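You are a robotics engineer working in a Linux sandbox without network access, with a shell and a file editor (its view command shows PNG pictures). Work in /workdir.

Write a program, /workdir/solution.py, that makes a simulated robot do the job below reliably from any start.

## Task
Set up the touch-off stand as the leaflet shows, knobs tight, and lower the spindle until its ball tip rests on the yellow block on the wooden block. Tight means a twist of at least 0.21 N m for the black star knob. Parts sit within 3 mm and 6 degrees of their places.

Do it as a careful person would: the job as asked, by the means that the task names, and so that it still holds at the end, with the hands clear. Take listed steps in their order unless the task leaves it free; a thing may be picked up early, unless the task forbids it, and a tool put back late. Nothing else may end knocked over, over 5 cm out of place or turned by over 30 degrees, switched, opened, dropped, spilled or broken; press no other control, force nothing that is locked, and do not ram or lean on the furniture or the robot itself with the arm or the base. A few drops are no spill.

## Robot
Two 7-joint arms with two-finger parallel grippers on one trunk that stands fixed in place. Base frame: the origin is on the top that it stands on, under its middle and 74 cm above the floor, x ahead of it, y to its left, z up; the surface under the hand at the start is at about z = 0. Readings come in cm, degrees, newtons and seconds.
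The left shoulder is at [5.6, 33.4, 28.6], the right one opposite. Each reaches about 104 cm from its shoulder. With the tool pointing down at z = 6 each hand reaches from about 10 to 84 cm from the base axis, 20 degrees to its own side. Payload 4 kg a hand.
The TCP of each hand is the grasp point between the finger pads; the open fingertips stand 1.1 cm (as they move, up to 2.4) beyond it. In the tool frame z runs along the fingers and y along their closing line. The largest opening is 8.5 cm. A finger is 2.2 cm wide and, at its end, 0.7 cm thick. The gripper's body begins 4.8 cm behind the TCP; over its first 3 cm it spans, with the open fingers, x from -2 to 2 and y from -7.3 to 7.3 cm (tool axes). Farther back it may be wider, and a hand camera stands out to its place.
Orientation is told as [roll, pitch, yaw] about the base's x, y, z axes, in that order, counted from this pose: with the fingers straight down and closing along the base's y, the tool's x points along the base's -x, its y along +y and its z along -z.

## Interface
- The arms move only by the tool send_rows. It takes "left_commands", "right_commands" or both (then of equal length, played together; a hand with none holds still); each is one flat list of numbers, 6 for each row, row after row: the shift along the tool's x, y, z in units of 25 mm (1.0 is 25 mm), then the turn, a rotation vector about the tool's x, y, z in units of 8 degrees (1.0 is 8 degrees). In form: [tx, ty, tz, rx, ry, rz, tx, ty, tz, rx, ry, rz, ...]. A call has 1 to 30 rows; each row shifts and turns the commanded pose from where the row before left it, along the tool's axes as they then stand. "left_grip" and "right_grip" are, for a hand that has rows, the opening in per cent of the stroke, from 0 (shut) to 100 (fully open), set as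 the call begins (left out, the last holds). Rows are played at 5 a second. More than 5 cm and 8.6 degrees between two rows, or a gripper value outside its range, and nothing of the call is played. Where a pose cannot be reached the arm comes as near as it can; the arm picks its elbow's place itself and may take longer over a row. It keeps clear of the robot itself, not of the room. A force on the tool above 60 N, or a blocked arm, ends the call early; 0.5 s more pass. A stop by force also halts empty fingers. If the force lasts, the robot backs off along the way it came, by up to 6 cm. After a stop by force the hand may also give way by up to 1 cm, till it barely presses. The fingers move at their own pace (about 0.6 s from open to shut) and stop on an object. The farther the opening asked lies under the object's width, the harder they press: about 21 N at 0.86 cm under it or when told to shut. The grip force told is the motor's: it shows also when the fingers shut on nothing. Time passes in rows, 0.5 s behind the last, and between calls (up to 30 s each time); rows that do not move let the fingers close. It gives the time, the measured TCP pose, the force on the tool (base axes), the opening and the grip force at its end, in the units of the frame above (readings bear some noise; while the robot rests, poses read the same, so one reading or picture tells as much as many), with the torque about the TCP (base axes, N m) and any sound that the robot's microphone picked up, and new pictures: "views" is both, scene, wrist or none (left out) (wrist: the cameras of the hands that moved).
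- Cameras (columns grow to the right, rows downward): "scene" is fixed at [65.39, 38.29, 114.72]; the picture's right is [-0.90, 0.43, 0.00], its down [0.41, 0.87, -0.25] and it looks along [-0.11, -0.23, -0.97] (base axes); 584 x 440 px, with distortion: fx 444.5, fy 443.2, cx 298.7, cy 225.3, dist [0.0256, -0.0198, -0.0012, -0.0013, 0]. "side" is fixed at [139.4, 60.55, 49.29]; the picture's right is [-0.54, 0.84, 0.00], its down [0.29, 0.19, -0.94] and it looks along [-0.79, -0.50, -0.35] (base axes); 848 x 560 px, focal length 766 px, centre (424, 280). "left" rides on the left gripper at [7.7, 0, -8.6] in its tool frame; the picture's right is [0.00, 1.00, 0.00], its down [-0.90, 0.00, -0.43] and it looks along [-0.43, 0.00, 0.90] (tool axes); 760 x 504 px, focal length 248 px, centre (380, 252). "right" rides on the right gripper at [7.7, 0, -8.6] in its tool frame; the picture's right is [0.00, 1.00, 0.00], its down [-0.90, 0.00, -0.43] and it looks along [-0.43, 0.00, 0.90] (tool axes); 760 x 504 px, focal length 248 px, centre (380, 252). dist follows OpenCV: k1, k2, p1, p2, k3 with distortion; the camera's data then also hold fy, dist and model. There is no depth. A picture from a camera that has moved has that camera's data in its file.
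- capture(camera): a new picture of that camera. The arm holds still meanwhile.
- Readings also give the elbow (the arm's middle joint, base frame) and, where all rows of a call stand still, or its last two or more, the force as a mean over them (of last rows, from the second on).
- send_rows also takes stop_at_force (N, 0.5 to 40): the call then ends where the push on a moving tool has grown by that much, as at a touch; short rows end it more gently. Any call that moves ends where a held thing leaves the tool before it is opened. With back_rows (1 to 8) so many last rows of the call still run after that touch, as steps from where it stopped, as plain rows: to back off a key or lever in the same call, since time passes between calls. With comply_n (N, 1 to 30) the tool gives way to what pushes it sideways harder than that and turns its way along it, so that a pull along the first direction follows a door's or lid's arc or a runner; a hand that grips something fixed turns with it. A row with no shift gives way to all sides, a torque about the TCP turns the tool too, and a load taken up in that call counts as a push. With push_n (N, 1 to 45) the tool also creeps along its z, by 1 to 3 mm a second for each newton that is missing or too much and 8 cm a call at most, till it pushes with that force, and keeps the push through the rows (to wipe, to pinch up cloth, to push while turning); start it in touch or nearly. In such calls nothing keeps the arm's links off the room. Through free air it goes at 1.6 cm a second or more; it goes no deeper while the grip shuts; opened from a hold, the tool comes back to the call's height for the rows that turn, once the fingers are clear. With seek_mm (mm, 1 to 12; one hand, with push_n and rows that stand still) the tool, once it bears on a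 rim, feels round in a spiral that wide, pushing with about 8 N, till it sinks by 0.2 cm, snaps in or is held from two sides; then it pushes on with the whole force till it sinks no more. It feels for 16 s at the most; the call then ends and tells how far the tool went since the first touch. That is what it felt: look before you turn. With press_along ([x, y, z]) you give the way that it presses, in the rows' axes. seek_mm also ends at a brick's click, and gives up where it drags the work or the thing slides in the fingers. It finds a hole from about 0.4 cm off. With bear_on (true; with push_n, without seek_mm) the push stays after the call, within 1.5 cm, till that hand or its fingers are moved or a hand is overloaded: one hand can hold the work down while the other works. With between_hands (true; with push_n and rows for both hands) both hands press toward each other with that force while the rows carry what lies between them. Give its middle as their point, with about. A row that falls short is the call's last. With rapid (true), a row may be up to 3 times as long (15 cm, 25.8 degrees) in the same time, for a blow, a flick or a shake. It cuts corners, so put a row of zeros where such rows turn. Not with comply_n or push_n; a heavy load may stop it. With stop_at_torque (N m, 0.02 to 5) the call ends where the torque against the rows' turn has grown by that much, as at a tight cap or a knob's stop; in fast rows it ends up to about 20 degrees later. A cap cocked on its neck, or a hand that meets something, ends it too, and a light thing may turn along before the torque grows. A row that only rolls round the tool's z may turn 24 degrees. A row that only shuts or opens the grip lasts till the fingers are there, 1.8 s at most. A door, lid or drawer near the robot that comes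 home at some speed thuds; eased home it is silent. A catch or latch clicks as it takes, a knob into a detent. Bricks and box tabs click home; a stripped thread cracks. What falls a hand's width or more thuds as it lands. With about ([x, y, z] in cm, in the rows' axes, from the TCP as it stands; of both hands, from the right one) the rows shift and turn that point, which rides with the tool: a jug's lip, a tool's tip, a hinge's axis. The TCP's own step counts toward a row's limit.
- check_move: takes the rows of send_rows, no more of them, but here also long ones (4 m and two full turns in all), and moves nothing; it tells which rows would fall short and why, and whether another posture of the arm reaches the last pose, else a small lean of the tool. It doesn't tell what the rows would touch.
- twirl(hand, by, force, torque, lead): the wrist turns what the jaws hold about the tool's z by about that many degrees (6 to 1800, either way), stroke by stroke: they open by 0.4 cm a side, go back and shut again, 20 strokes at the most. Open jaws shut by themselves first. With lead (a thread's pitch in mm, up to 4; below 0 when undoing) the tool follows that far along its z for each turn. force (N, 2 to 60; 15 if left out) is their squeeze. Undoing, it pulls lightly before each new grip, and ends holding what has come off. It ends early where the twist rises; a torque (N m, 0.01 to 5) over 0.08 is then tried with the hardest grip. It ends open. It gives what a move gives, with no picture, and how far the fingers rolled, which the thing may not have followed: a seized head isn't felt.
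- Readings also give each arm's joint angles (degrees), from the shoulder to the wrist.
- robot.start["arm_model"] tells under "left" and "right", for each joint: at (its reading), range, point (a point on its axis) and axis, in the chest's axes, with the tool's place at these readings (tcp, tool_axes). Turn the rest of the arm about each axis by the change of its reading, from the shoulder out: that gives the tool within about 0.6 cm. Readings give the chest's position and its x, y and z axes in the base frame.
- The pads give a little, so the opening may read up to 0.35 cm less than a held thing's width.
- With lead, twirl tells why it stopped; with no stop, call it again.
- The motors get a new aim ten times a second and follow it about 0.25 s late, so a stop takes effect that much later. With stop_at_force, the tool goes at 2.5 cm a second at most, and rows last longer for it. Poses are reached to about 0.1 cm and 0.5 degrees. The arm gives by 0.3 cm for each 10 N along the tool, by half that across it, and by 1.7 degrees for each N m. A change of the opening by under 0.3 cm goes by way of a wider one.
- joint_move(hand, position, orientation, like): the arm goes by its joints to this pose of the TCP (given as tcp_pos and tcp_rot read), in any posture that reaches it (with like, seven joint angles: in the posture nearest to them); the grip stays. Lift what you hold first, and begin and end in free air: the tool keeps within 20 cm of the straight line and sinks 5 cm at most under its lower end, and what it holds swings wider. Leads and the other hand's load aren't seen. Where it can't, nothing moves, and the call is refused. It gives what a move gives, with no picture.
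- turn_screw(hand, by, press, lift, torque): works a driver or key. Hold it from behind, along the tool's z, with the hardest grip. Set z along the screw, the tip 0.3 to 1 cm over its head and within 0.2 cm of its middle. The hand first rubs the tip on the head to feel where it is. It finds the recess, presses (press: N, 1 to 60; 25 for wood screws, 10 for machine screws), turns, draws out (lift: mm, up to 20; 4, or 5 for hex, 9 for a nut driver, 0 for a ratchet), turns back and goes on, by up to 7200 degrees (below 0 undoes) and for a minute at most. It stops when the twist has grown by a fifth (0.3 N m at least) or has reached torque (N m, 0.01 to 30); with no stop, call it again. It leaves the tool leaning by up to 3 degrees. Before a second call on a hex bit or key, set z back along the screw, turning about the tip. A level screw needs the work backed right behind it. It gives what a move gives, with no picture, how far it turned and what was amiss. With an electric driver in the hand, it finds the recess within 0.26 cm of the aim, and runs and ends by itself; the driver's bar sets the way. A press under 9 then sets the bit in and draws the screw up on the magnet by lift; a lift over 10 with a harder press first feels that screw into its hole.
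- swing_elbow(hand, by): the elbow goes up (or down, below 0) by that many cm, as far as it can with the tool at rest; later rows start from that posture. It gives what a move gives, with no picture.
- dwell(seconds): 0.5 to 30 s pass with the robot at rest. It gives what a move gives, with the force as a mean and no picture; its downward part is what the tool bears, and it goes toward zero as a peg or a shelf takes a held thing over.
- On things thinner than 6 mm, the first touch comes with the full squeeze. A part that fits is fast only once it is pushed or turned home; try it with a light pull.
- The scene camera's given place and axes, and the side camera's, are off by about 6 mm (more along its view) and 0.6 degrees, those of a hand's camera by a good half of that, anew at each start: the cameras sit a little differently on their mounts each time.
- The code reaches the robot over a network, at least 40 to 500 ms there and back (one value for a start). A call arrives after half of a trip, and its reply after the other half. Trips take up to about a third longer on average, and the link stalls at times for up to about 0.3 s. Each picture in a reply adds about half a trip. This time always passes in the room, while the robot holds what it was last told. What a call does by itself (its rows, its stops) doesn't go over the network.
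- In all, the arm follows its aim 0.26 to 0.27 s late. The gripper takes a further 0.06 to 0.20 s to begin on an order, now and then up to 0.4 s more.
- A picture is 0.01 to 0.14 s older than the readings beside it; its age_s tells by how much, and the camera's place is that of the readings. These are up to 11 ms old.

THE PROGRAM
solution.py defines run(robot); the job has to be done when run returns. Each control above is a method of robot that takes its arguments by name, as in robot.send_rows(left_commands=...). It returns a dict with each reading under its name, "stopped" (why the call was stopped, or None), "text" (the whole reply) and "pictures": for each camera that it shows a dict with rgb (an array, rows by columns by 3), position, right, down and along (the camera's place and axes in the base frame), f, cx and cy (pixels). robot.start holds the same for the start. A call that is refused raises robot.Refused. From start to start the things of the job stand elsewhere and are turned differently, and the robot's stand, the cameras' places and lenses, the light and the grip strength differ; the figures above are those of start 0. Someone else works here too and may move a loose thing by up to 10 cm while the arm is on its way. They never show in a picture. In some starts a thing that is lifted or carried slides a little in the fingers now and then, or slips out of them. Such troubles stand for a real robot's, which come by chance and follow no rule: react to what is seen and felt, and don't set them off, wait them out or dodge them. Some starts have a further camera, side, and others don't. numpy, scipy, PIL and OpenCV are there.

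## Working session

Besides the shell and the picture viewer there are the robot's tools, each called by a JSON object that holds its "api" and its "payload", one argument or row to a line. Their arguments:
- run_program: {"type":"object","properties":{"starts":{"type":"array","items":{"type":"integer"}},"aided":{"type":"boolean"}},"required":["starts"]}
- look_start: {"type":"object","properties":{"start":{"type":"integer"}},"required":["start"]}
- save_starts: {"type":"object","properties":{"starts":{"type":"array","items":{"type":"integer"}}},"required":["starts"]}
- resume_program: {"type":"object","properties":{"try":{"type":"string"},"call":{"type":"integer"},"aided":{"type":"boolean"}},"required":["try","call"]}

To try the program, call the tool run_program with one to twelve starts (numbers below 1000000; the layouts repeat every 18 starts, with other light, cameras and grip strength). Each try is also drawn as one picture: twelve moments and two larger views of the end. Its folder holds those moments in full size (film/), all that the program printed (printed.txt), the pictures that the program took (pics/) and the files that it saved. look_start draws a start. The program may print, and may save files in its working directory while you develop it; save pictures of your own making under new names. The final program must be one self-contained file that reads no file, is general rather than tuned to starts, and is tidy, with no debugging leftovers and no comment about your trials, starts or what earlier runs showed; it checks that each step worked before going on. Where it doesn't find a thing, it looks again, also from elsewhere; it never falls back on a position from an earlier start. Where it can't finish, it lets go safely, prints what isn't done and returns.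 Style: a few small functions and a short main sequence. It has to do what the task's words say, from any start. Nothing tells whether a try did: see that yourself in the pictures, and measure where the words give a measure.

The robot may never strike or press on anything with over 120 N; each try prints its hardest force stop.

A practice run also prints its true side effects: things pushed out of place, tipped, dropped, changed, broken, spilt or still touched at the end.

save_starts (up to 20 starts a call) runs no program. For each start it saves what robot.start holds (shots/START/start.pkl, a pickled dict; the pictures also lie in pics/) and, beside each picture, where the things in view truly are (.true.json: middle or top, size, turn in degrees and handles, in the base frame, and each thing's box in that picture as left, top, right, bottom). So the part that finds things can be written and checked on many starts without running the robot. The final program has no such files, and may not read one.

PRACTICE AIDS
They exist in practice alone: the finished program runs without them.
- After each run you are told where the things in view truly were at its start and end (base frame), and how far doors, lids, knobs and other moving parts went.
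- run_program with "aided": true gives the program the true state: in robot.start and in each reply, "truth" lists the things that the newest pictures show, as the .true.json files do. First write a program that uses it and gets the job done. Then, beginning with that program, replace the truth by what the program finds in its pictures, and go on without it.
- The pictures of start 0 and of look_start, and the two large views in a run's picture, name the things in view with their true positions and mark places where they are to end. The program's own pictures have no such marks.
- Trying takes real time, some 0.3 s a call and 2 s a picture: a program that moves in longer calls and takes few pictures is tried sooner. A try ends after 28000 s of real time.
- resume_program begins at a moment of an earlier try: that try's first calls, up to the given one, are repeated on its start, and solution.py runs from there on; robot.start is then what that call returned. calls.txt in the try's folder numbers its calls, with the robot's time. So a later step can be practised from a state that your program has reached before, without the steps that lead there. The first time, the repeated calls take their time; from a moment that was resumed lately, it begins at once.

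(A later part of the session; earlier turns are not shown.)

{"api": "run_program", "payload": {
  "starts": [148,149,150,151,152,153,154,155,156,157,158,159]
}}

```text
start 148: the program ran to its end; ended at 1229 s after 377 calls; force stops 0; side effects: none; picture: runs/021_start148/film.png
truly, at the start (base frame, cm): small wooden block middle [31.0, -11.7, 2.1], turned 106.0 degrees; yellow setting block middle [24.7, 5.5, 1.2], turned 166.0 degrees; blue bridge middle [38.0, -28.0, 0.8], turned 11.0 degrees; brass guide bushing middle [93.8, 4.6, 1.6], turned 70.0 degrees; bench spindle middle [73.3, -31.6, 1.8], turned 44.0 degrees; black star knob middle [96.3, -2.9, 1.2], turned -145.0 degrees; black star knob middle [65.7, -20.3, 1.2], turned -151.0 degrees; touch-off leaflet middle [55.4, 19.1, 13.3], turned 17.0 degrees
truly, at the end (base frame, cm): small wooden block middle [60.0, -9.4, 3.5], turned -180.0 degrees; yellow setting block middle [60.1, -9.4, 6.2], turned -180.0 degrees; blue bridge middle [60.0, -9.5, 12.6], turned 0.0 degrees; brass guide bushing middle [60.0, -9.5, 12.9], turned 69.0 degrees; bench spindle middle [59.9, -9.5, 13.8], turned 138.0 degrees; black star knob middle [68.8, -9.5, 14.6], turned -85.0 degrees; black star knob middle [51.2, -9.5, 14.6], turned -16.0 degrees
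the spindle did not come home
the spindle is not where it seemed to be
the spindle is hard to find
the spindle is not where it seemed to be
the spindle is hard to find
Not in place: spindle

start 149: the program ran to its end; ended at 822 s after 208 calls; force stops 0; side effects: none; picture: runs/021_start149/film.png
truly, at the start (base frame, cm): small wooden block middle [34.3, -23.3, 2.1], turned -157.0 degrees; yellow setting block middle [24.6, -33.3, 1.2], turned -11.0 degrees; blue bridge middle [18.9, -7.2, 0.8], turned 2.0 degrees; brass guide bushing middle [64.2, 1.7, 1.6], turned -126.0 degrees; bench spindle middle [52.4, -22.1, 1.8], turned 60.0 degrees; black star knob middle [74.2, 0.2, 1.2], turned -159.0 degrees; black star knob middle [94.2, -7.2, 1.2], turned -51.0 degrees; touch-off leaflet middle [44.4, 21.2, 13.3], turned 4.0 degrees
truly, at the end (base frame, cm): small wooden block middle [50.1, -9.5, 3.5], turned -180.0 degrees; yellow setting block middle [50.0, -9.5, 6.2], turned 0.0 degrees; blue bridge middle [50.0, -9.5, 12.6], turned 0.0 degrees; brass guide bushing middle [50.0, -9.5, 12.8], turned -120.0 degrees; bench spindle middle [50.0, -9.6, 13.8], turned 58.0 degrees; black star knob middle [41.2, -9.5, 14.6], turned -123.0 degrees; black star knob middle [58.8, -9.5, 14.6], turned 24.0 degrees
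The stand is set up and the spindle rests on the block.

start 150: the program ran to its end; ended at 892 s after 218 calls; force stops 0; side effects: none; picture: runs/021_start150/film.png
truly, at the start (base frame, cm): small wooden block middle [52.4, -22.2, 2.1], turned 168.0 degrees; yellow setting block middle [38.4, -21.4, 1.2], turned -90.0 degrees; blue bridge middle [22.9, -23.6, 0.8], turned -106.0 degrees; brass guide bushing middle [40.7, -5.8, 1.6], turned -32.0 degrees; bench spindle middle [76.7, -1.6, 1.8], turned -147.0 degrees; black star knob middle [72.9, -22.1, 1.2], turned 172.0 degrees; black star knob middle [63.5, -22.0, 1.2], turned -31.0 degrees; touch-off leaflet middle [53.0, 17.4, 13.3], turned -1.0 degrees
truly, at the end (base frame, cm): small wooden block middle [60.1, -9.5, 3.5], turned -180.0 degrees; yellow setting block middle [60.0, -9.4, 6.2], turned 1.0 degrees; blue bridge middle [60.0, -9.5, 12.6], turned 0.0 degrees; brass guide bushing middle [60.0, -9.5, 12.8], turned -60.0 degrees; bench spindle middle [60.0, -9.5, 13.8], turned -176.0 degrees; black star knob middle [51.2, -9.5, 14.6], turned -148.0 degrees; black star knob middle [68.8, -9.5, 14.6], turned -53.0 degrees
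the wooden block left the fingers
the second knob left the fingers
the second knob left the fingers
the right arm met something on its way
The stand is set up and the spindle rests on the block.

start 151: the program ran to its end; ended at 765 s after 187 calls; force stops 0; side effects: none; picture: runs/021_start151/film.png
truly, at the start (base frame, cm): small wooden block middle [67.4, 18.6, 2.1], turned -100.0 degrees; yellow setting block middle [70.0, 32.9, 1.2], turned 139.0 degrees; blue bridge middle [90.6, 4.1, 0.8], turned 130.0 degrees; brass guide bushing middle [19.2, -0.8, 1.6], turned 118.0 degrees; bench spindle middle [54.6, 20.1, 1.8], turned 146.0 degrees; black star knob middle [16.0, 13.4, 1.2], turned 85.0 degrees; black star knob middle [39.4, -0.5, 1.2], turned -14.0 degrees; touch-off leaflet middle [56.3, -14.2, 13.3], turned 180.0 degrees
truly, at the end (base frame, cm): small wooden block middle [50.0, 9.5, 3.5], turned -180.0 degrees; yellow setting block middle [50.0, 9.5, 6.2], turned -180.0 degrees; blue bridge middle [50.0, 9.5, 12.6], turned -180.0 degrees; brass guide bushing middle [50.0, 9.6, 12.8], turned 48.0 degrees; bench spindle middle [50.0, 9.6, 13.8], turned 140.0 degrees; black star knob middle [41.2, 9.5, 14.6], turned 30.0 degrees; black star knob middle [58.8, 9.5, 14.6], turned 44.0 degrees
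the left arm fell short
The stand is set up and the spindle rests on the block.

start 152: the program ran to its end; ended at 938 s after 264 calls; force stops 0; side effects: none; picture: runs/021_start152/film.png
truly, at the start (base frame, cm): small wooden block middle [68.1, -22.8, 2.1], turned 4.0 degrees; yellow setting block middle [22.2, -18.6, 1.2], turned -1.0 degrees; blue bridge middle [37.8, -15.3, 0.8], turned 123.0 degrees; brass guide bushing middle [92.3, -6.5, 1.6], turned 163.0 degrees; bench spindle middle [62.1, 6.0, 1.8], turned 65.0 degrees; black star knob middle [83.7, -4.2, 1.2], turned 34.0 degrees; black star knob middle [67.0, 7.2, 1.5], turned -152.0 degrees; touch-off leaflet middle [64.2, 19.1, 13.3], turned -9.0 degrees
truly, at the end (base frame, cm): small wooden block middle [60.0, -9.5, 3.5], turned 0.0 degrees; yellow setting block middle [59.9, -9.5, 6.2], turned 1.0 degrees; blue bridge middle [60.0, -9.5, 12.6], turned 180.0 degrees; brass guide bushing middle [60.0, -9.5, 12.8], turned 148.0 degrees; bench spindle middle [60.0, -9.6, 13.8], turned -40.0 degrees; black star knob middle [51.2, -9.5, 14.6], turned 34.0 degrees; black star knob middle [68.8, -9.5, 14.6], turned -121.0 degrees
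the fingers missed the first knob
the spindle left the fingers
the second knob needs another grip
the second knob needs another grip
The stand is set up and the spindle rests on the block.

start 153: the program ran to its end; ended at 770 s after 174 calls; force stops 0; side effects: none; picture: runs/021_start153/film.png
truly, at the start (base frame, cm): small wooden block middle [35.5, 52.1, 2.1], turned -149.0 degrees; yellow setting block middle [16.2, 43.1, 1.2], turned -134.0 degrees; blue bridge middle [27.4, 28.1, 0.8], turned -164.0 degrees; brass guide bushing middle [9.7, -4.2, 1.6], turned -166.0 degrees; bench spindle middle [38.2, 1.6, 1.8], turned -141.0 degrees; black star knob middle [28.6, -15.8, 1.2], turned -147.0 degrees; black star knob middle [34.3, -22.9, 1.2], turned -142.0 degrees; touch-off leaflet middle [55.7, 7.8, 13.3], turned -82.0 degrees
truly, at the end (base frame, cm): small wooden block middle [25.5, 4.9, 3.5], turned 90.0 degrees; yellow setting block middle [25.6, 4.9, 6.2], turned 90.0 degrees; blue bridge middle [25.5, 5.0, 12.6], turned -90.0 degrees; brass guide bushing middle [25.5, 5.0, 12.8], turned -179.0 degrees; bench spindle middle [25.5, 4.9, 13.8], turned -120.0 degrees; black star knob middle [25.5, 13.8, 14.6], turned -160.0 degrees; black star knob middle [25.5, -3.8, 14.6], turned -99.0 degrees
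The stand is set up and the spindle rests on the block.

start 154: the program ran to its end; ended at 837 s after 208 calls; force stops 0; side effects: none; picture: runs/021_start154/film.png
truly, at the start (base frame, cm): small wooden block middle [66.4, 24.3, 2.1], turned 29.0 degrees; yellow setting block middle [80.6, 23.6, 1.2], turned -111.0 degrees; blue bridge middle [91.8, 6.7, 0.8], turned 68.0 degrees; brass guide bushing middle [18.1, 11.7, 1.6], turned -120.0 degrees; bench spindle middle [38.2, 22.5, 1.8], turned -149.0 degrees; black star knob middle [26.6, 1.9, 1.2], turned -68.0 degrees; black star knob middle [9.8, 7.8, 1.2], turned 106.0 degrees; touch-off leaflet middle [43.9, -20.6, 13.3], turned 169.0 degrees
truly, at the end (base frame, cm): small wooden block middle [50.1, 9.5, 3.5], turned 0.0 degrees; yellow setting block middle [50.0, 9.5, 6.2], turned -180.0 degrees; blue bridge middle [50.0, 9.5, 12.6], turned 0.0 degrees; brass guide bushing middle [50.0, 9.5, 12.8], turned -155.0 degrees; bench spindle middle [50.0, 9.5, 13.8], turned -123.0 degrees; black star knob middle [58.8, 9.5, 14.6], turned 21.0 degrees; black star knob middle [41.2, 9.5, 14.6], turned 27.0 degrees
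the bridge left the fingers
the spindle left the fingers
The stand is set up and the spindle rests on the block.

start 155: the program ran to its end; ended at 949 s after 213 calls; force stops 0; side effects: none; picture: runs/021_start155/film.png
truly, at the start (base frame, cm): small wooden block middle [22.5, 6.3, 2.1], turned 159.0 degrees; yellow setting block middle [6.7, 9.6, 1.2], turned 32.0 degrees; blue bridge middle [44.1, 14.3, 0.8], turned 1.0 degrees; brass guide bushing middle [17.5, -49.2, 1.6], turned -18.0 degrees; bench spindle middle [14.5, -14.7, 1.8], turned -135.0 degrees; black star knob middle [34.5, -40.4, 1.2], turned 173.0 degrees; black star knob middle [37.9, -19.0, 1.2], turned -31.0 degrees; touch-off leaflet middle [54.9, -18.3, 13.3], turned -94.0 degrees
truly, at the end (base frame, cm): small wooden block middle [25.5, -15.0, 3.5], turned 90.0 degrees; yellow setting block middle [25.5, -15.0, 6.2], turned 90.0 degrees; blue bridge middle [25.5, -15.0, 12.6], turned -90.0 degrees; brass guide bushing middle [25.5, -15.0, 12.8], turned 102.0 degrees; bench spindle middle [25.5, -15.0, 13.8], turned -54.0 degrees; black star knob middle [25.5, -23.8, 14.6], turned -176.0 degrees; black star knob middle [25.5, -6.2, 14.6], turned 22.0 degrees
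the yellow block did not come home
the yellow block did not come home
the yellow block did not come home
The stand is set up and the spindle rests on the block.

start 156: the program ran to its end; ended at 1198 s after 400 calls; force stops 0; side effects: none; picture: runs/021_start156/film.png
truly, at the start (base frame, cm): small wooden block middle [72.5, 25.2, 2.1], turned 117.0 degrees; yellow setting block middle [74.6, 11.9, 1.2], turned -25.0 degrees; blue bridge middle [88.4, 0.0, 0.8], turned -67.0 degrees; brass guide bushing middle [17.6, -1.6, 1.6], turned -17.0 degrees; bench spindle middle [13.3, 15.6, 1.8], turned -113.0 degrees; black star knob middle [31.4, -6.2, 1.2], turned 36.0 degrees; black star knob middle [25.6, 5.4, 1.2], turned -99.0 degrees; touch-off leaflet middle [55.5, -20.1, 13.3], turned 179.0 degrees
truly, at the end (base frame, cm): small wooden block middle [50.0, 9.5, 3.5], turned -180.0 degrees; yellow setting block middle [50.1, 9.5, 6.5], turned 0.0 degrees; blue bridge middle [50.0, 9.5, 12.6], turned 0.0 degrees; brass guide bushing middle [36.2, -20.0, 1.9], turned -109.0 degrees; bench spindle middle [13.3, 15.6, 1.8], turned -113.0 degrees; black star knob middle [58.8, 9.5, 14.6], turned 112.0 degrees; black star knob middle [41.2, 9.5, 14.6], turned -66.0 degrees
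the bridge left the fingers
the left arm fell short
the bushing left the fingers
the bushing left the fingers
the bushing needs another grip
the bushing left the fingers
the bushing is hard to find
the bushing cannot be got at as it lies
the bushing is hard to find
Not in place: bushing, spindle

start 157: the program ran to its end; ended at 838 s after 192 calls; force stops 0; side effects: none; picture: runs/021_start157/film.png
truly, at the start (base frame, cm): small wooden block middle [22.6, 33.1, 2.1], turned -35.0 degrees; yellow setting block middle [24.5, 44.1, 1.2], turned 141.0 degrees; blue bridge middle [39.5, 44.2, 0.8], turned 72.0 degrees; brass guide bushing middle [11.9, 1.1, 1.6], turned 145.0 degrees; bench spindle middle [8.4, 15.6, 1.8], turned 93.0 degrees; black star knob middle [36.7, -19.2, 1.2], turned 104.0 degrees; black star knob middle [15.0, -8.2, 1.2], turned -32.0 degrees; touch-off leaflet middle [48.8, 9.5, 13.3], turned -87.0 degrees
truly, at the end (base frame, cm): small wooden block middle [25.6, 9.9, 3.5], turned -90.0 degrees; yellow setting block middle [25.6, 9.9, 6.2], turned 91.0 degrees; blue bridge middle [25.5, 10.0, 12.6], turned -90.0 degrees; brass guide bushing middle [25.5, 10.0, 12.8], turned -167.0 degrees; bench spindle middle [25.6, 10.0, 13.8], turned -180.0 degrees; black star knob middle [25.5, 1.2, 14.6], turned 82.0 degrees; black star knob middle [25.5, 18.8, 14.6], turned 14.0 degrees
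the yellow block did not come home
the spindle did not come home
The stand is set up and the spindle rests on the block.

start 158: the program ran to its end; ended at 812 s after 204 calls; force stops 0; side effects: none; picture: runs/021_start158/film.png
truly, at the start (base frame, cm): small wooden block middle [6.8, 13.0, 2.1], turned 163.0 degrees; yellow setting block middle [19.6, 16.5, 1.2], turned 14.0 degrees; blue bridge middle [36.2, 28.8, 0.8], turned -24.0 degrees; brass guide bushing middle [34.7, -40.8, 1.6], turned -125.0 degrees; bench spindle middle [37.3, -22.4, 1.8], turned 138.0 degrees; black star knob middle [13.8, -1.4, 1.2], turned 141.0 degrees; black star knob middle [25.3, -41.7, 1.2], turned 144.0 degrees; touch-off leaflet middle [52.5, -2.4, 13.3], turned -96.0 degrees
truly, at the end (base frame, cm): small wooden block middle [25.5, -5.1, 3.5], turned 90.0 degrees; yellow setting block middle [25.5, -5.1, 6.2], turned 91.0 degrees; blue bridge middle [25.5, -5.0, 12.6], turned -90.0 degrees; brass guide bushing middle [25.5, -5.0, 12.8], turned -31.0 degrees; bench spindle middle [25.5, -5.0, 13.8], turned 108.0 degrees; black star knob middle [25.5, 3.8, 14.6], turned -122.0 degrees; black star knob middle [25.5, -13.8, 14.6], turned 168.0 degrees
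the fingers missed the yellow block
the yellow block needs another grip
The stand is set up and the spindle rests on the block.

start 159: the program ran to its end; ended at 732 s after 170 calls; force stops 0; side effects: none; picture: runs/021_start159/film.png
truly, at the start (base frame, cm): small wooden block middle [20.7, 54.0, 2.1], turned 7.0 degrees; yellow setting block middle [14.6, 21.4, 1.2], turned -162.0 degrees; blue bridge middle [29.6, 34.0, 0.8], turned 112.0 degrees; brass guide bushing middle [36.1, 6.2, 1.6], turned 81.0 degrees; bench spindle middle [19.9, -29.9, 1.8], turned 128.0 degrees; black star knob middle [14.3, -14.6, 1.2], turned 150.0 degrees; black star knob middle [29.5, -32.6, 1.2], turned -173.0 degrees; touch-off leaflet middle [51.9, 3.7, 13.3], turned -93.0 degrees
truly, at the end (base frame, cm): small wooden block middle [25.6, 5.0, 3.5], turned -90.0 degrees; yellow setting block middle [25.6, 5.0, 6.2], turned -89.0 degrees; blue bridge middle [25.5, 5.0, 12.6], turned 90.0 degrees; brass guide bushing middle [25.5, 5.0, 12.8], turned 41.0 degrees; bench spindle middle [25.5, 5.1, 13.8], turned -179.0 degrees; black star knob middle [25.5, 13.8, 14.6], turned 157.0 degrees; black star knob middle [25.5, -3.8, 14.6], turned 140.0 degrees
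The stand is set up and the spindle rests on the block.
```

```bash
cd /workdir; cut -c1-230 runs/021_start156/dev.txt | grep -v "twirl" | tail -n +11; echo; sed -n '/installed second knob/,$p' runs/021_start148/dev.txt | cut -c1-230
```

```text
  [20 t41/79]     bushing 
  [20 t41/79]     spindle 
  [24 t60/94] recognise wooden block merit 0.85 shown 1.00 moved [-0.05 -0.09 -0.  ] tilt 0
  [24 t60/94] study wooden block [72.42 25.16  2.05] 
  [31 t74/106] picked wooden block left tilt 7 width 5.41 off [-0.    0.   -0.01  0.   -0.1   0.  ]
  [34 t81/115] gauge 0.55 0.59 0.74 0.62 0.82 slid [-0.06  0.    0.5 ] ry 0.6 
      stop 38 send_rows stopped in row 10 (left hand): the force on the tool changed by as muc [49.88, 9.57, 6.06] [-0.8, 0.7, 2.4] [0.04, 0.2, -0.01] []
  [38 t93/128] lowered True off [-0.04 -0.06  0.08  0.    0.52 -0.07] tool tilt 7
  [41 t101/136] seated? wooden block True 0.80 [ 0.17 -0.02 -0.05  0.4  -1.3   0.22] 
  [41 t101/136] == installed wooden block True cpu 19
  [44 t106/146] recognise yellow block merit 0.90 shown 1.00 moved [-0.04 -0.01 -0.  ] tilt 0
  [44 t106/146] study yellow block [74.51 11.85  1.2 ] 
  [51 t122/159] picked yellow block left tilt 7 width 3.96 off [-0.07  0.    0.03  0.   -0.1   0.  ]
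  [54 t126/165] gauge 0.51 0.79 0.80 0.82 0.82 slid [-0.01 -0.    0.09] ry -2.2 
      stop 58 send_rows stopped in row 6 (left hand): the force on the tool changed by as much [49.76, 9.43, 8.09] [0.1, 0.6, 1.3] [0.02, 0.0, 0.01] []
  [58 t136/175] lowered True off [ 0.08 -0.07  0.3   0.2  -0.34 -0.04] tool tilt 10
  [61 t143/182] seated? yellow block True 0.79 [-0.06  0.04  0.11 -0.68  2.13  0.42] 
  [61 t143/182] == installed yellow block True cpu 22
  [65 t152/193] recognise bridge merit 0.93 shown 0.83 moved [-0.07 -0.03  0.  ] tilt 0
  [65 t152/193] study bridge [88.34 -0.07  0.8 ] 
  [72 t167/205] picked bridge left tilt 52 width 5.4 off [-0.07  0.   -0.03  0.   -0.1   0.  ]
      stop 73 joint_move stopped (left hand): the held thing left the tool; the commanded pose  [86.87, 17.64, 19.49] [-0.7, -1.0, -1.0] [0.0, 0.02, 0.01] ['heard: thud']
the bridge left the fingers
  [77 t172/214] found bridge [90.59 14.56  0.8 ] tilt 0 
  [80 t178/220] recognise bridge merit 0.88 shown 0.97 moved [ 0.34 -0.57 -0.  ] tilt 0
  [80 t178/220] study bridge [90.93 13.99  0.8 ] 
  [87 t193/232] picked bridge left tilt 30 width 5.39 off [-0.02  0.   -0.06  0.   -0.1  -0.  ]
  [89 t198/239] gauge 0.66 0.82 0.79 0.81 0.83 slid [-0.01 -0.    0.01] ry 0.2 
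      stop 93 send_rows stopped in row 10 (left hand): the force on the tool changed by as muc [49.72, 9.46, 15.67] [-2.0, 0.7, -3.8] [-0.01, 0.06, -0.03] []
  [93 t206/246] lowered True off [ 0.   -0.04  1.23  0.26 -0.07 -0.02] tool tilt 30
  [94 t206/248] gauge 0.65 0.80 0.77 0.82 0.81 slid [-0.01  0.    0.02] ry 0.2 
the left arm fell short
  [100 t235/276] recognise bridge merit 0.80 shown 0.77 moved [ 0.06 -0.03  0.19] tilt 0
  [100 t235/276] study bridge [49.96  9.52 12.56] 
  [107 t250/290] picked bridge left tilt 1 width 5.4 off [0.02 0.   0.03 0.   0.09 0.  ]
  [109 t250/293] gauge 0.57 0.84 0.84 0.83 0.82 slid [-0.  -0.   0.3] ry -0.8 
      stop 113 send_rows stopped in row 15 (left hand): the force on the tool changed by as muc [49.98, 9.51, 13.9] [1.0, -1.2, -4.7] [0.0, -0.06, 0.04] []
  [113 t259/302] lowered True off [-0.04 -0.01  0.03 -0.1   0.27 -0.17] tool tilt 1
  [116 t264/307] seated? bridge True 0.84 [ 0.05  0.05 -0.05 -0.   -0.08 -0.01] 
  [116 t264/307] == installed bridge True cpu 27
  [119 t268/313] recognise first knob merit 0.73 shown 1.00 moved [-0.05  0.06  0.  ] tilt 0
  [119 t268/313] study first knob [31.35 -6.27  1.15] 
  [126 t284/326] picked first knob left tilt 1 width 2.97 off [0.01 0.   0.01 0.   0.4  0.  ]
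  [128 t287/331] gauge 0.47 0.66 0.70 0.66 0.60 slid [-0.    0.    0.06] ry 0.2 
      stop 132 send_rows stopped in row 9 (left hand): the force on the tool changed by as much [58.79, 9.52, 17.32] [-0.9, -0.2, 0.0] [-0.01, 0.03, 0.01] []
  [132 t295/339] lowered True off [ 0.05  0.01  0.11 -0.    0.    0.5 ] tool tilt 0
  [138 t478/498] == installed first knob True cpu 30
  [143 t488/507] recognise second knob merit 0.79 shown 1.00 moved [0.08 0.04 0.  ] tilt 0
  [143 t488/507] study second knob [25.57  5.37  1.15] 
  [150 t503/516] picked second knob right tilt 0 width 3.17 off [ 0.01  0.    0.04  0.   -0.    0.  ]
  [152 t506/520] gauge 0.65 0.70 0.47 0.69 0.53 slid [0. 0. 0.] ry 0.0 
      stop 156 send_rows stopped in row 9 (right hand): the force on the tool changed by as muc [41.19, 9.5, 17.15] [-0.4, 0.2, 0.5] [0.01, 0.0, 0.02] []
  [156 t514/527] lowered True off [ 0.   -0.03  0.03  0.    0.    0.  ] tool tilt 0
  [162 t700/665] == installed second knob True cpu 32
  [167 t712/679] recognise bushing merit 0.87 shown 1.00 moved [-0.03  0.07 -0.  ] tilt 0
  [167 t712/679] study bushing [17.56 -1.66  1.55] 
  [174 t727/692] picked bushing left tilt 8 width 4.93 off [ 0.01  0.   -0.04 -0.   -0.4  -0.  ]
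      stop 175 joint_move stopped (left hand): the held thing left the tool; the commanded pose  [50.15, 9.48, 23.49] [0.3, -0.8, -0.7] [-0.01, -0.02, 0.01] ['heard: thud']
the bushing left the fingers
  [179 t730/703] found bushing [34.06  0.2   1.55] tilt 180 
  [183 t748/723] recognise bushing merit 0.67 shown 1.00 moved [-0.05 -0.15  0.  ] tilt 180
  [183 t748/723] study bushing [34.01  0.05  1.55] 
  [190 t764/734] picked bushing left tilt 52 width 4.28 off [ 0.01  0.   -0.03  0.   -0.1   0.  ]
  [193 t771/744] gauge 0.49 0.62 0.58 0.65 0.68 slid [0.08 0.   0.07] ry 1.5 
      stop 197 send_rows stopped in row 7 (left hand): the force on the tool changed by as much [20.9, -10.97, 3.43] [-0.3, 0.8, 0.2] [0.01, -0.02, 0.01] []
  [197 t779/751] lowered True off [ 0.02  0.05 -0.09  0.36 -0.26 -0.13] tool tilt 49
  [199 t784/754] laid down
  [203 t793/761] recognise bushing merit 0.82 shown 1.00 moved [-0.36  0.44  0.02] tilt 80
  [203 t793/761] study bushing [ 18.73 -11.55   2.37] 
      stop 210 send_rows stopped in row 4 (left hand): the held thing left the tool; the comman [17.05, -12.25, 8.8] [0.2, 0.5, 0.6] [-0.02, 0.01, -0.01] []
the bushing left the fingers
  [214 t807/778] found bushing [ 10.11 -18.09   1.55] tilt 0 
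  [218 t819/789] recognise bushing merit 0.76 shown 1.00 moved [-0.44  0.44  0.  ] tilt 180
  [218 t819/789] study bushing [  9.68 -17.66   1.55] 
the bushing needs another grip
  [221 t830/803] recognise bushing merit 0.82 shown 1.00 moved [0.09 0.11 0.  ] tilt 180
  [221 t830/803] study bushing [  9.77 -17.54   1.55] 
  [228 t845/814] picked bushing left tilt 53 width 4.26 off [ 0.04  0.   -0.02 -0.    0.2   0.  ]
      REFUSED 229 joint_move it found no way there; nothing moved
      stop 231 joint_move stopped (left hand): the held thing left the tool; the commanded pose  [20.71, -14.15, 11.63] [-0.1, -0.4, 0.9] [0.01, 0.02, 0.02] ['heard: thud']
the bushing left the fingers
      posture differs 279 [ 17.   1.   9.  47.   2. 103.  62.] [25.5, 0.9, 17.8, 47.6, 2.0, 103.2, 62.1]
the bushing is hard to find
  [318 t1032/990] recognise bushing merit 0.51 shown 0.62 moved [-0.21  0.12  0.  ] tilt 80
  [318 t1032/990] study bushing [ 35.11 -20.7    2.37] 
the bushing cannot be got at as it lies
      posture differs 328 [ 41.  -0.   0. 124.  12.  67.  43.] [24.0, 0.6, -17.2, 123.4, 12.4, 66.6, 42.7]
the bushing is hard to find
  [399 t1187/1200] == installed bushing False cpu 108
Not in place: bushing, spindle
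  [400 t1198/1209] end 17:06:43

  [157 t723/725] == installed second knob True cpu 40
  [161 t733/734] recognise bushing merit 0.88 shown 1.00 moved [-0.15  0.14  0.  ] tilt 0
  [161 t733/734] study bushing [93.77  4.69  1.55] 
  [168 t749/745] picked bushing left tilt 38 width 5.08 off [ 0.03  0.   -0.08  0.    0.2   0.  ]
  [171 t754/752] gauge 0.66 0.64 0.63 0.72 0.72 slid [0. 0. 0.] ry 0.0 
      stop 175 send_rows stopped in row 14 (left hand): the force on the tool changed by as muc [58.49, -9.08, 15.71] [-0.6, -0.4, 1.3] [-0.05, 0.03, -0.02] []
  [175 t763/761] lowered True off [ 0.04 -0.03  0.18 -0.    0.    0.25] tool tilt 38
  [178 t768/766] seated? bushing True 0.60 [-0.12  0.11 -0.08  0.15  0.34  0.33] 
  [178 t768/766] == installed bushing True cpu 42
  [182 t779/775] recognise spindle merit 0.78 shown 1.00 moved [ 0.16 -0.74  0.  ] tilt 90
  [182 t779/775] study spindle [ 73.7  -31.96   1.82] 
  [189 t794/787] picked spindle right tilt 21 width 3.61 off [-0.07  0.   -0.03  0.    0.09 -0.  ]
  [192 t804/799] gauge 0.32 0.31 0.29 0.18 0.25 slid [ 0. -0. -0.] ry -0.0 
      stop 196 send_rows stopped in row 28 (right hand): the force on the tool changed by as mu [58.74, -10.77, 17.56] [0.7, 0.3, -3.6] [-0.06, 0.05, 0.03] []
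  [196 t817/813] lowered True off [-0.   -0.01  0.55  0.05  0.09  0.24] tool tilt 75
  [197 t817/817] gauge 0.32 0.30 0.33 0.25 0.29 slid [ 0. -0. -0.] ry -0.0 
      stop 199 send_rows stopped in row 1 (right hand): the force on the tool changed by as muc [58.4, -11.14, 17.53] [2.5, 1.6, -1.2] [-0.07, 0.03, -0.04] []
the spindle did not come home
  [206 t864/874] recognise spindle merit 0.00 shown 0.07 moved [0. 0. 0.] tilt 1
the spindle is not where it seemed to be
the spindle is hard to find
  [291 t1041/1057] recognise spindle merit 0.41 shown 0.59 moved [5.04 0.84 4.52] tilt 180
the spindle is not where it seemed to be
      posture differs 346 [ 66.  -1.   0. 125. -15.  63. 122.] [54.8, -0.6, -10.9, 124.6, -15.6, 63.1, 122.4]
the spindle is hard to find
  [376 t1222/1277] == installed spindle False cpu 87
Not in place: spindle
  [377 t1229/1283] end 17:08:18
```

```bash
cd /workdir; sed -n '/installed wooden/,/installed yellow/p' runs/021_start155/dev.txt | cut -c1-230; echo; sed -n '/installed wooden/,/installed yellow/p;/installed bushing/,$p' runs/021_start157/dev.txt | cut -c1-230; echo; grep -B6 -A6 "met something" runs/021_start150/dev.txt | cut -c1-260; echo;  grep -B3 -A4 "fell short" runs/021_start151/dev.txt | cut -c1-230; echo; grep -B4 -A7 "missed" runs/021_start15[28]/dev.txt | cut -c22-230
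```

```text
  [42 t120/187] == installed wooden block True cpu 23
  [45 t137/199] recognise yellow block merit 0.87 shown 1.00 moved [-0.06 -0.13  0.  ] tilt 0
  [45 t137/199] study yellow block [6.66 9.54 1.2 ] 
  [52 t155/212] picked yellow block right tilt 15 width 4.0 off [-0.09  0.    0.06 -0.    0.3   0.  ]
  [55 t172/229] gauge 0.64 0.76 0.66 0.76 0.70 slid [ 0.05 -0.   -0.19] ry -0.3 
      stop 59 send_rows stopped in row 4 (right hand): the force on the tool changed by as muc [25.55, -14.57, 7.97] [0.8, -0.1, 1.3] [0.02, -0.03, 0.02] []
  [59 t183/237] lowered True off [-0.01  0.02  0.53 -0.   -0.15 -0.  ] tool tilt 16
  [60 t183/240] gauge 0.74 0.74 0.73 0.76 0.77 slid [0. 0. 0.] ry -0.0 
      stop 61 send_rows stopped in row 3 (right hand): it sank and bears again, or is held fro [25.31, -14.58, 7.99] [2.0, -0.3, 0.0] [-0.02, -0.03, 0.07] []
the yellow block did not come home
  [64 t199/258] gauge 0.74 0.74 0.68 0.77 0.68 slid [ 0. -0.  0.] ry -0.0 
      stop 68 send_rows stopped in row 4 (right hand): the force on the tool changed by as muc [25.54, -14.5, 8.0] [0.1, -0.3, 1.1] [0.02, -0.06, 0.0] []
  [68 t210/268] lowered True off [ 0.05 -0.    0.56 -0.39  0.15 -0.01] tool tilt 16
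  [69 t210/270] gauge 0.72 0.71 0.72 0.75 0.75 slid [ 0.  0. -0.] ry -0.0 
      stop 70 send_rows stopped in row 3 (right hand): it sank and bears again, or is held fro [25.35, -14.49, 7.98] [2.4, -0.6, 1.8] [0.0, -0.01, -0.05] []
the yellow block did not come home
  [73 t226/288] gauge 0.75 0.74 0.65 0.76 0.69 slid [ 0. -0.  0.] ry -0.0 
      stop 77 send_rows stopped in row 3 (right hand): the force on the tool changed by as muc [25.55, -14.73, 8.08] [0.2, -1.0, 0.6] [-0.03, 0.03, 0.0] []
  [77 t237/298] lowered True off [ 0.01  0.01  0.64 -0.19 -0.25 -0.16] tool tilt 16
  [78 t237/301] gauge 0.72 0.73 0.72 0.75 0.75 slid [ 0. -0. -0.] ry -0.0 
      stop 79 send_rows stopped in row 3 (right hand): it sank and bears again, or is held fro [25.31, -14.64, 7.99] [2.3, -0.7, 0.7] [-0.02, -0.01, -0.01] []
the yellow block did not come home
  [82 t258/326] gauge 0.83 0.83 0.82 0.85 0.85 slid [-0. -0.  0.] ry -0.0 
      stop 86 send_rows stopped in row 7 (right hand): the force on the tool changed by as muc [51.39, -58.58, 2.64] [-0.3, 0.1, 0.8] [0.0, -0.03, -0.01] []
  [86 t268/336] lowered True off [-0.11  0.13  0.2  -0.1  -0.15  0.17] tool tilt 16
  [88 t273/339] laid down
  [91 t276/345] recognise yellow block merit 0.94 shown 1.00 moved [-0.08 -0.03  0.  ] tilt 0
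  [91 t276/345] study yellow block [ 51.09 -59.     1.4 ] 
  [98 t294/357] picked yellow block right tilt 8 width 3.98 off [-0.1   0.   -0.08  0.    0.04  0.  ]
  [100 t298/363] gauge 0.81 0.81 0.81 0.82 0.81 slid [ 0.  0. -0.] ry -0.0 
      stop 104 send_rows stopped in row 5 (right hand): the force on the tool changed by as muc [25.49, -14.75, 8.02] [0.3, 0.5, 0.5] [-0.02, 0.01, 0.0] []
  [104 t310/373] lowered True off [-0.    0.04  0.2  -0.   -0.24 -0.4 ] tool tilt 7
  [107 t317/381] seated? yellow block True 0.80 [-0.01 -0.01  0.14  0.13  1.45  0.19] 
  [107 t317/381] == installed yellow block True cpu 29

  [43 t116/156] == installed wooden block True cpu 21
  [47 t126/166] recognise yellow block merit 0.91 shown 1.00 moved [0.07 0.06 0.  ] tilt 0
  [47 t126/166] study yellow block [24.56 44.17  1.2 ] 
  [54 t142/178] picked yellow block left tilt 23 width 3.93 off [-0.04  0.   -0.11  0.   -0.2   0.  ]
  [56 t146/188] gauge 0.53 0.82 0.79 0.83 0.81 slid [-0.02  0.   -0.05] ry -0.0 
      stop 60 send_rows stopped in row 4 (left hand): the force on the tool changed by as much [25.48, 9.19, 8.56] [0.6, 0.0, -0.4] [0.0, -0.01, 0.01] []
  [60 t157/198] lowered True off [-0.12  0.06  0.52  0.09 -0.03 -0.16] tool tilt 23
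  [60 t157/198] gauge 0.53 0.82 0.79 0.83 0.81 slid [0. 0. 0.] ry 0.0 
the yellow block did not come home
  [64 t182/225] gauge 0.48 0.82 0.83 0.70 0.82 slid [0.11 0.   0.27] ry 1.3 
      stop 68 send_rows stopped in row 3 (left hand): the force on the tool changed by as much [25.62, 9.43, 8.98] [-0.9, -0.1, 1.2] [-0.03, -0.02, 0.0] []
  [68 t192/234] lowered True off [ 0.02 -0.08  0.66 -0.    0.03  0.2 ] tool tilt 24
  [68 t192/234] gauge 0.48 0.82 0.83 0.70 0.82 slid [0. 0. 0.] ry 0.0 
      stop 69 send_rows stopped in row 3 (left hand): it sank and bears again, or is held from [25.6, 8.92, 8.57] [-0.8, 0.9, 0.3] [-0.03, 0.01, -0.05] []
  [72 t210/252] seated? yellow block True 0.87 [ 0.08  0.16  0.06 -0.42  1.49  1.37] 
  [72 t210/252] == installed yellow block True cpu 23
  [161 t753/698] == installed bushing True cpu 34
  [165 t765/709] recognise spindle merit 0.83 shown 1.00 moved [ 0.05 -0.02  0.  ] tilt 90
  [165 t765/709] study spindle [ 8.39 15.64  1.82] 
  [172 t781/721] picked spindle right tilt 23 width 3.53 off [-0.08 -0.   -0.08 -0.    0.3   0.  ]
  [175 t792/737] gauge 0.30 0.21 0.31 0.20 0.18 slid [0.59 0.   0.25] ry 2.5 
      stop 179 send_rows stopped in row 21 (right hand): the force on the tool changed by as mu [26.59, 9.04, 20.04] [0.2, -3.3, -3.0] [-0.13, 0.05, 0.03] []
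  [179 t803/747] lowered True off [ 0.14  0.03  2.32 -0.24  0.17 -0.14] tool tilt 70
  [180 t803/750] gauge 0.28 0.18 0.28 0.21 0.24 slid [0. 0. 0.] ry -0.0 
      stop 181 send_rows stopped in row 3 (right hand): it sank and bears again, or is held fro [26.51, 8.96, 18.32] [-0.6, 0.8, -3.7] [-0.06, -0.08, -0.04] []
the spindle did not come home
  [184 t814/766] gauge 0.30 0.23 0.23 0.11 0.20 slid [ 0.11 -0.    0.04] ry 1.4 
      stop 188 send_rows stopped in row 29 (right hand): the force on the tool changed by as mu [26.47, 9.12, 17.87] [-0.1, -0.6, -3.2] [-0.03, -0.02, -0.02] []
  [188 t827/779] lowered True off [ 0.02 -0.03  0.07 -0.32  0.3   0.35] tool tilt 71
  [191 t834/786] seated? spindle True 0.46 [-0.08 -0.02 -0.05 -0.57  0.82 -0.  ] 
  [191 t834/786] == installed spindle True cpu 42
The stand is set up and the spindle rests on the block.
  [192 t838/789] end 16:59:45

  [130 t489/496] found second knob [ 73.24 -29.15   1.3 ] tilt 65 
  [134 t509/509] recognise second knob merit 0.82 shown 1.00 moved [ 0.27 -0.13  0.  ] tilt 65
  [134 t509/509] study second knob [ 73.51 -29.28   1.3 ] 
the second knob left the fingers
  [145 t527/532] found second knob [ 73.03 -29.26   1.15] tilt 0 
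      stop 146 joint_move stopped (right hand): the held thing left the tool; the commanded pose [72.48, -30.4, 10.1] [0.4, -0.6, -1.3] [0.0, 0.0, 0.02] []
the right arm met something on its way
  [150 t548/547] recognise second knob merit 0.74 shown 1.00 moved [ 0.3 -0.1  0. ] tilt 0
  [150 t548/547] study second knob [ 73.33 -29.36   1.15] 
  [157 t566/561] picked second knob right tilt 0 width 2.95 off [-0.09  0.   -0.01  0.   -0.1   0.  ]
  [159 t568/566] gauge 0.38 0.23 0.37 0.13 0.37 slid [0.   0.   1.18] ry 3.1 
  [161 t574/574] gauge 0.65 0.70 0.66 0.72 0.62 slid [0. 0. 0.] ry 0.0 
      stop 165 send_rows stopped in row 8 (right hand): the force on the tool changed by as muc [68.79, -9.46, 18.36] [-2.6, -1.5, 1.1] [0.06, 0.02, 0.0] []

  [77 t176/233] == installed yellow block True cpu 26
  [80 t183/239] recognise bridge merit 0.92 shown 1.00 moved [ 0.12 -0.02  0.  ] tilt 0
  [80 t183/239] study bridge [90.58  4.09  0.8 ] 
the left arm fell short
  [90 t206/263] gauge 0.83 0.83 0.83 0.83 0.82 slid [0. 0. 0.] ry -0.0 
      stop 94 send_rows stopped in row 15 (left hand): the force on the tool changed by as muc [47.45, 9.51, 14.31] [0.4, -0.2, -3.0] [0.01, 0.0, -0.03] []
  [94 t215/273] lowered True off [ 0.01 -0.01 -0.   -0.24  0.2   0.11] tool tilt 38
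  [97 t220/277] seated? bridge True 0.85 [ 0.05 -0.02  0.03  0.13 -0.15  0.27] 

.txt-  [82 t192/269] seated? bridge True 0.88 [-0.04  0.03 -0.05 -0.13  0.35  0.03] 
.txt-  [82 t192/269] == installed bridge True cpu 34
.txt-  [86 t200/281] recognise first knob merit 0.85 shown 1.00 moved [-0.01 -0.14  0.  ] tilt 0
.txt-  [86 t200/281] study first knob [83.67 -4.22  1.15] 
.txt:the fingers missed the first knob
.txt-  [98 t216/299] found first knob [88.65 -2.72  1.15] tilt 0 
.txt-  [101 t223/309] recognise first knob merit 0.75 shown 1.00 moved [-0.03 -0.04  0.  ] tilt 0
.txt-  [101 t223/309] study first knob [88.61 -2.76  1.15] 
.txt-  [108 t237/321] picked first knob left tilt 38 width 2.99 off [ 0.01  0.   -0.05  0.   -0.    0.  ]
.txt-  [111 t243/331] gauge 0.57 0.67 0.71 0.66 0.73 slid [-0.  0.  0.] ry -0.0 
.txt-      stop 115 send_rows stopped in row 7 (left hand): the force on the tool changed by as much [25.71, -14.41, 2.85] [0.1, 0.4, 0.2] [0.03, 0.0, 0.03] []
.txt-  [115 t251/339] lowered True off [-0.09 -0.04  0.03  0.16  0.2  -0.02] tool tilt 38

.txt-  [41 t101/158] seated? wooden block True 0.76 [ 0.16 -0.02 -0.07  0.33 -0.97  0.14] 
.txt-  [41 t101/158] == installed wooden block True cpu 18
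.txt-  [44 t107/166] recognise yellow block merit 0.93 shown 1.00 moved [-0.03  0.03  0.  ] tilt 0
.txt-  [44 t107/166] study yellow block [19.59 16.58  1.2 ] 
.txt:the fingers missed the yellow block
.txt-  [56 t123/185] found yellow block [25.95 13.88  1.2 ] tilt 180 
.txt-  [59 t134/194] recognise yellow block merit 0.91 shown 0.99 moved [-0.2   0.23 -0.  ] tilt 0
.txt-  [59 t134/194] study yellow block [25.75 14.11  1.2 ] 
.txt-the yellow block needs another grip
.txt-  [62 t141/204] recognise yellow block merit 0.94 shown 1.00 moved [-0.08 -0.17  0.  ] tilt 0
.txt-  [62 t141/204] study yellow block [25.68 13.93  1.2 ] 
.txt-  [69 t157/214] picked yellow block right tilt 0 width 3.97 off [ 0.02  0.    0.    0.   -0.1   0.  ]
```

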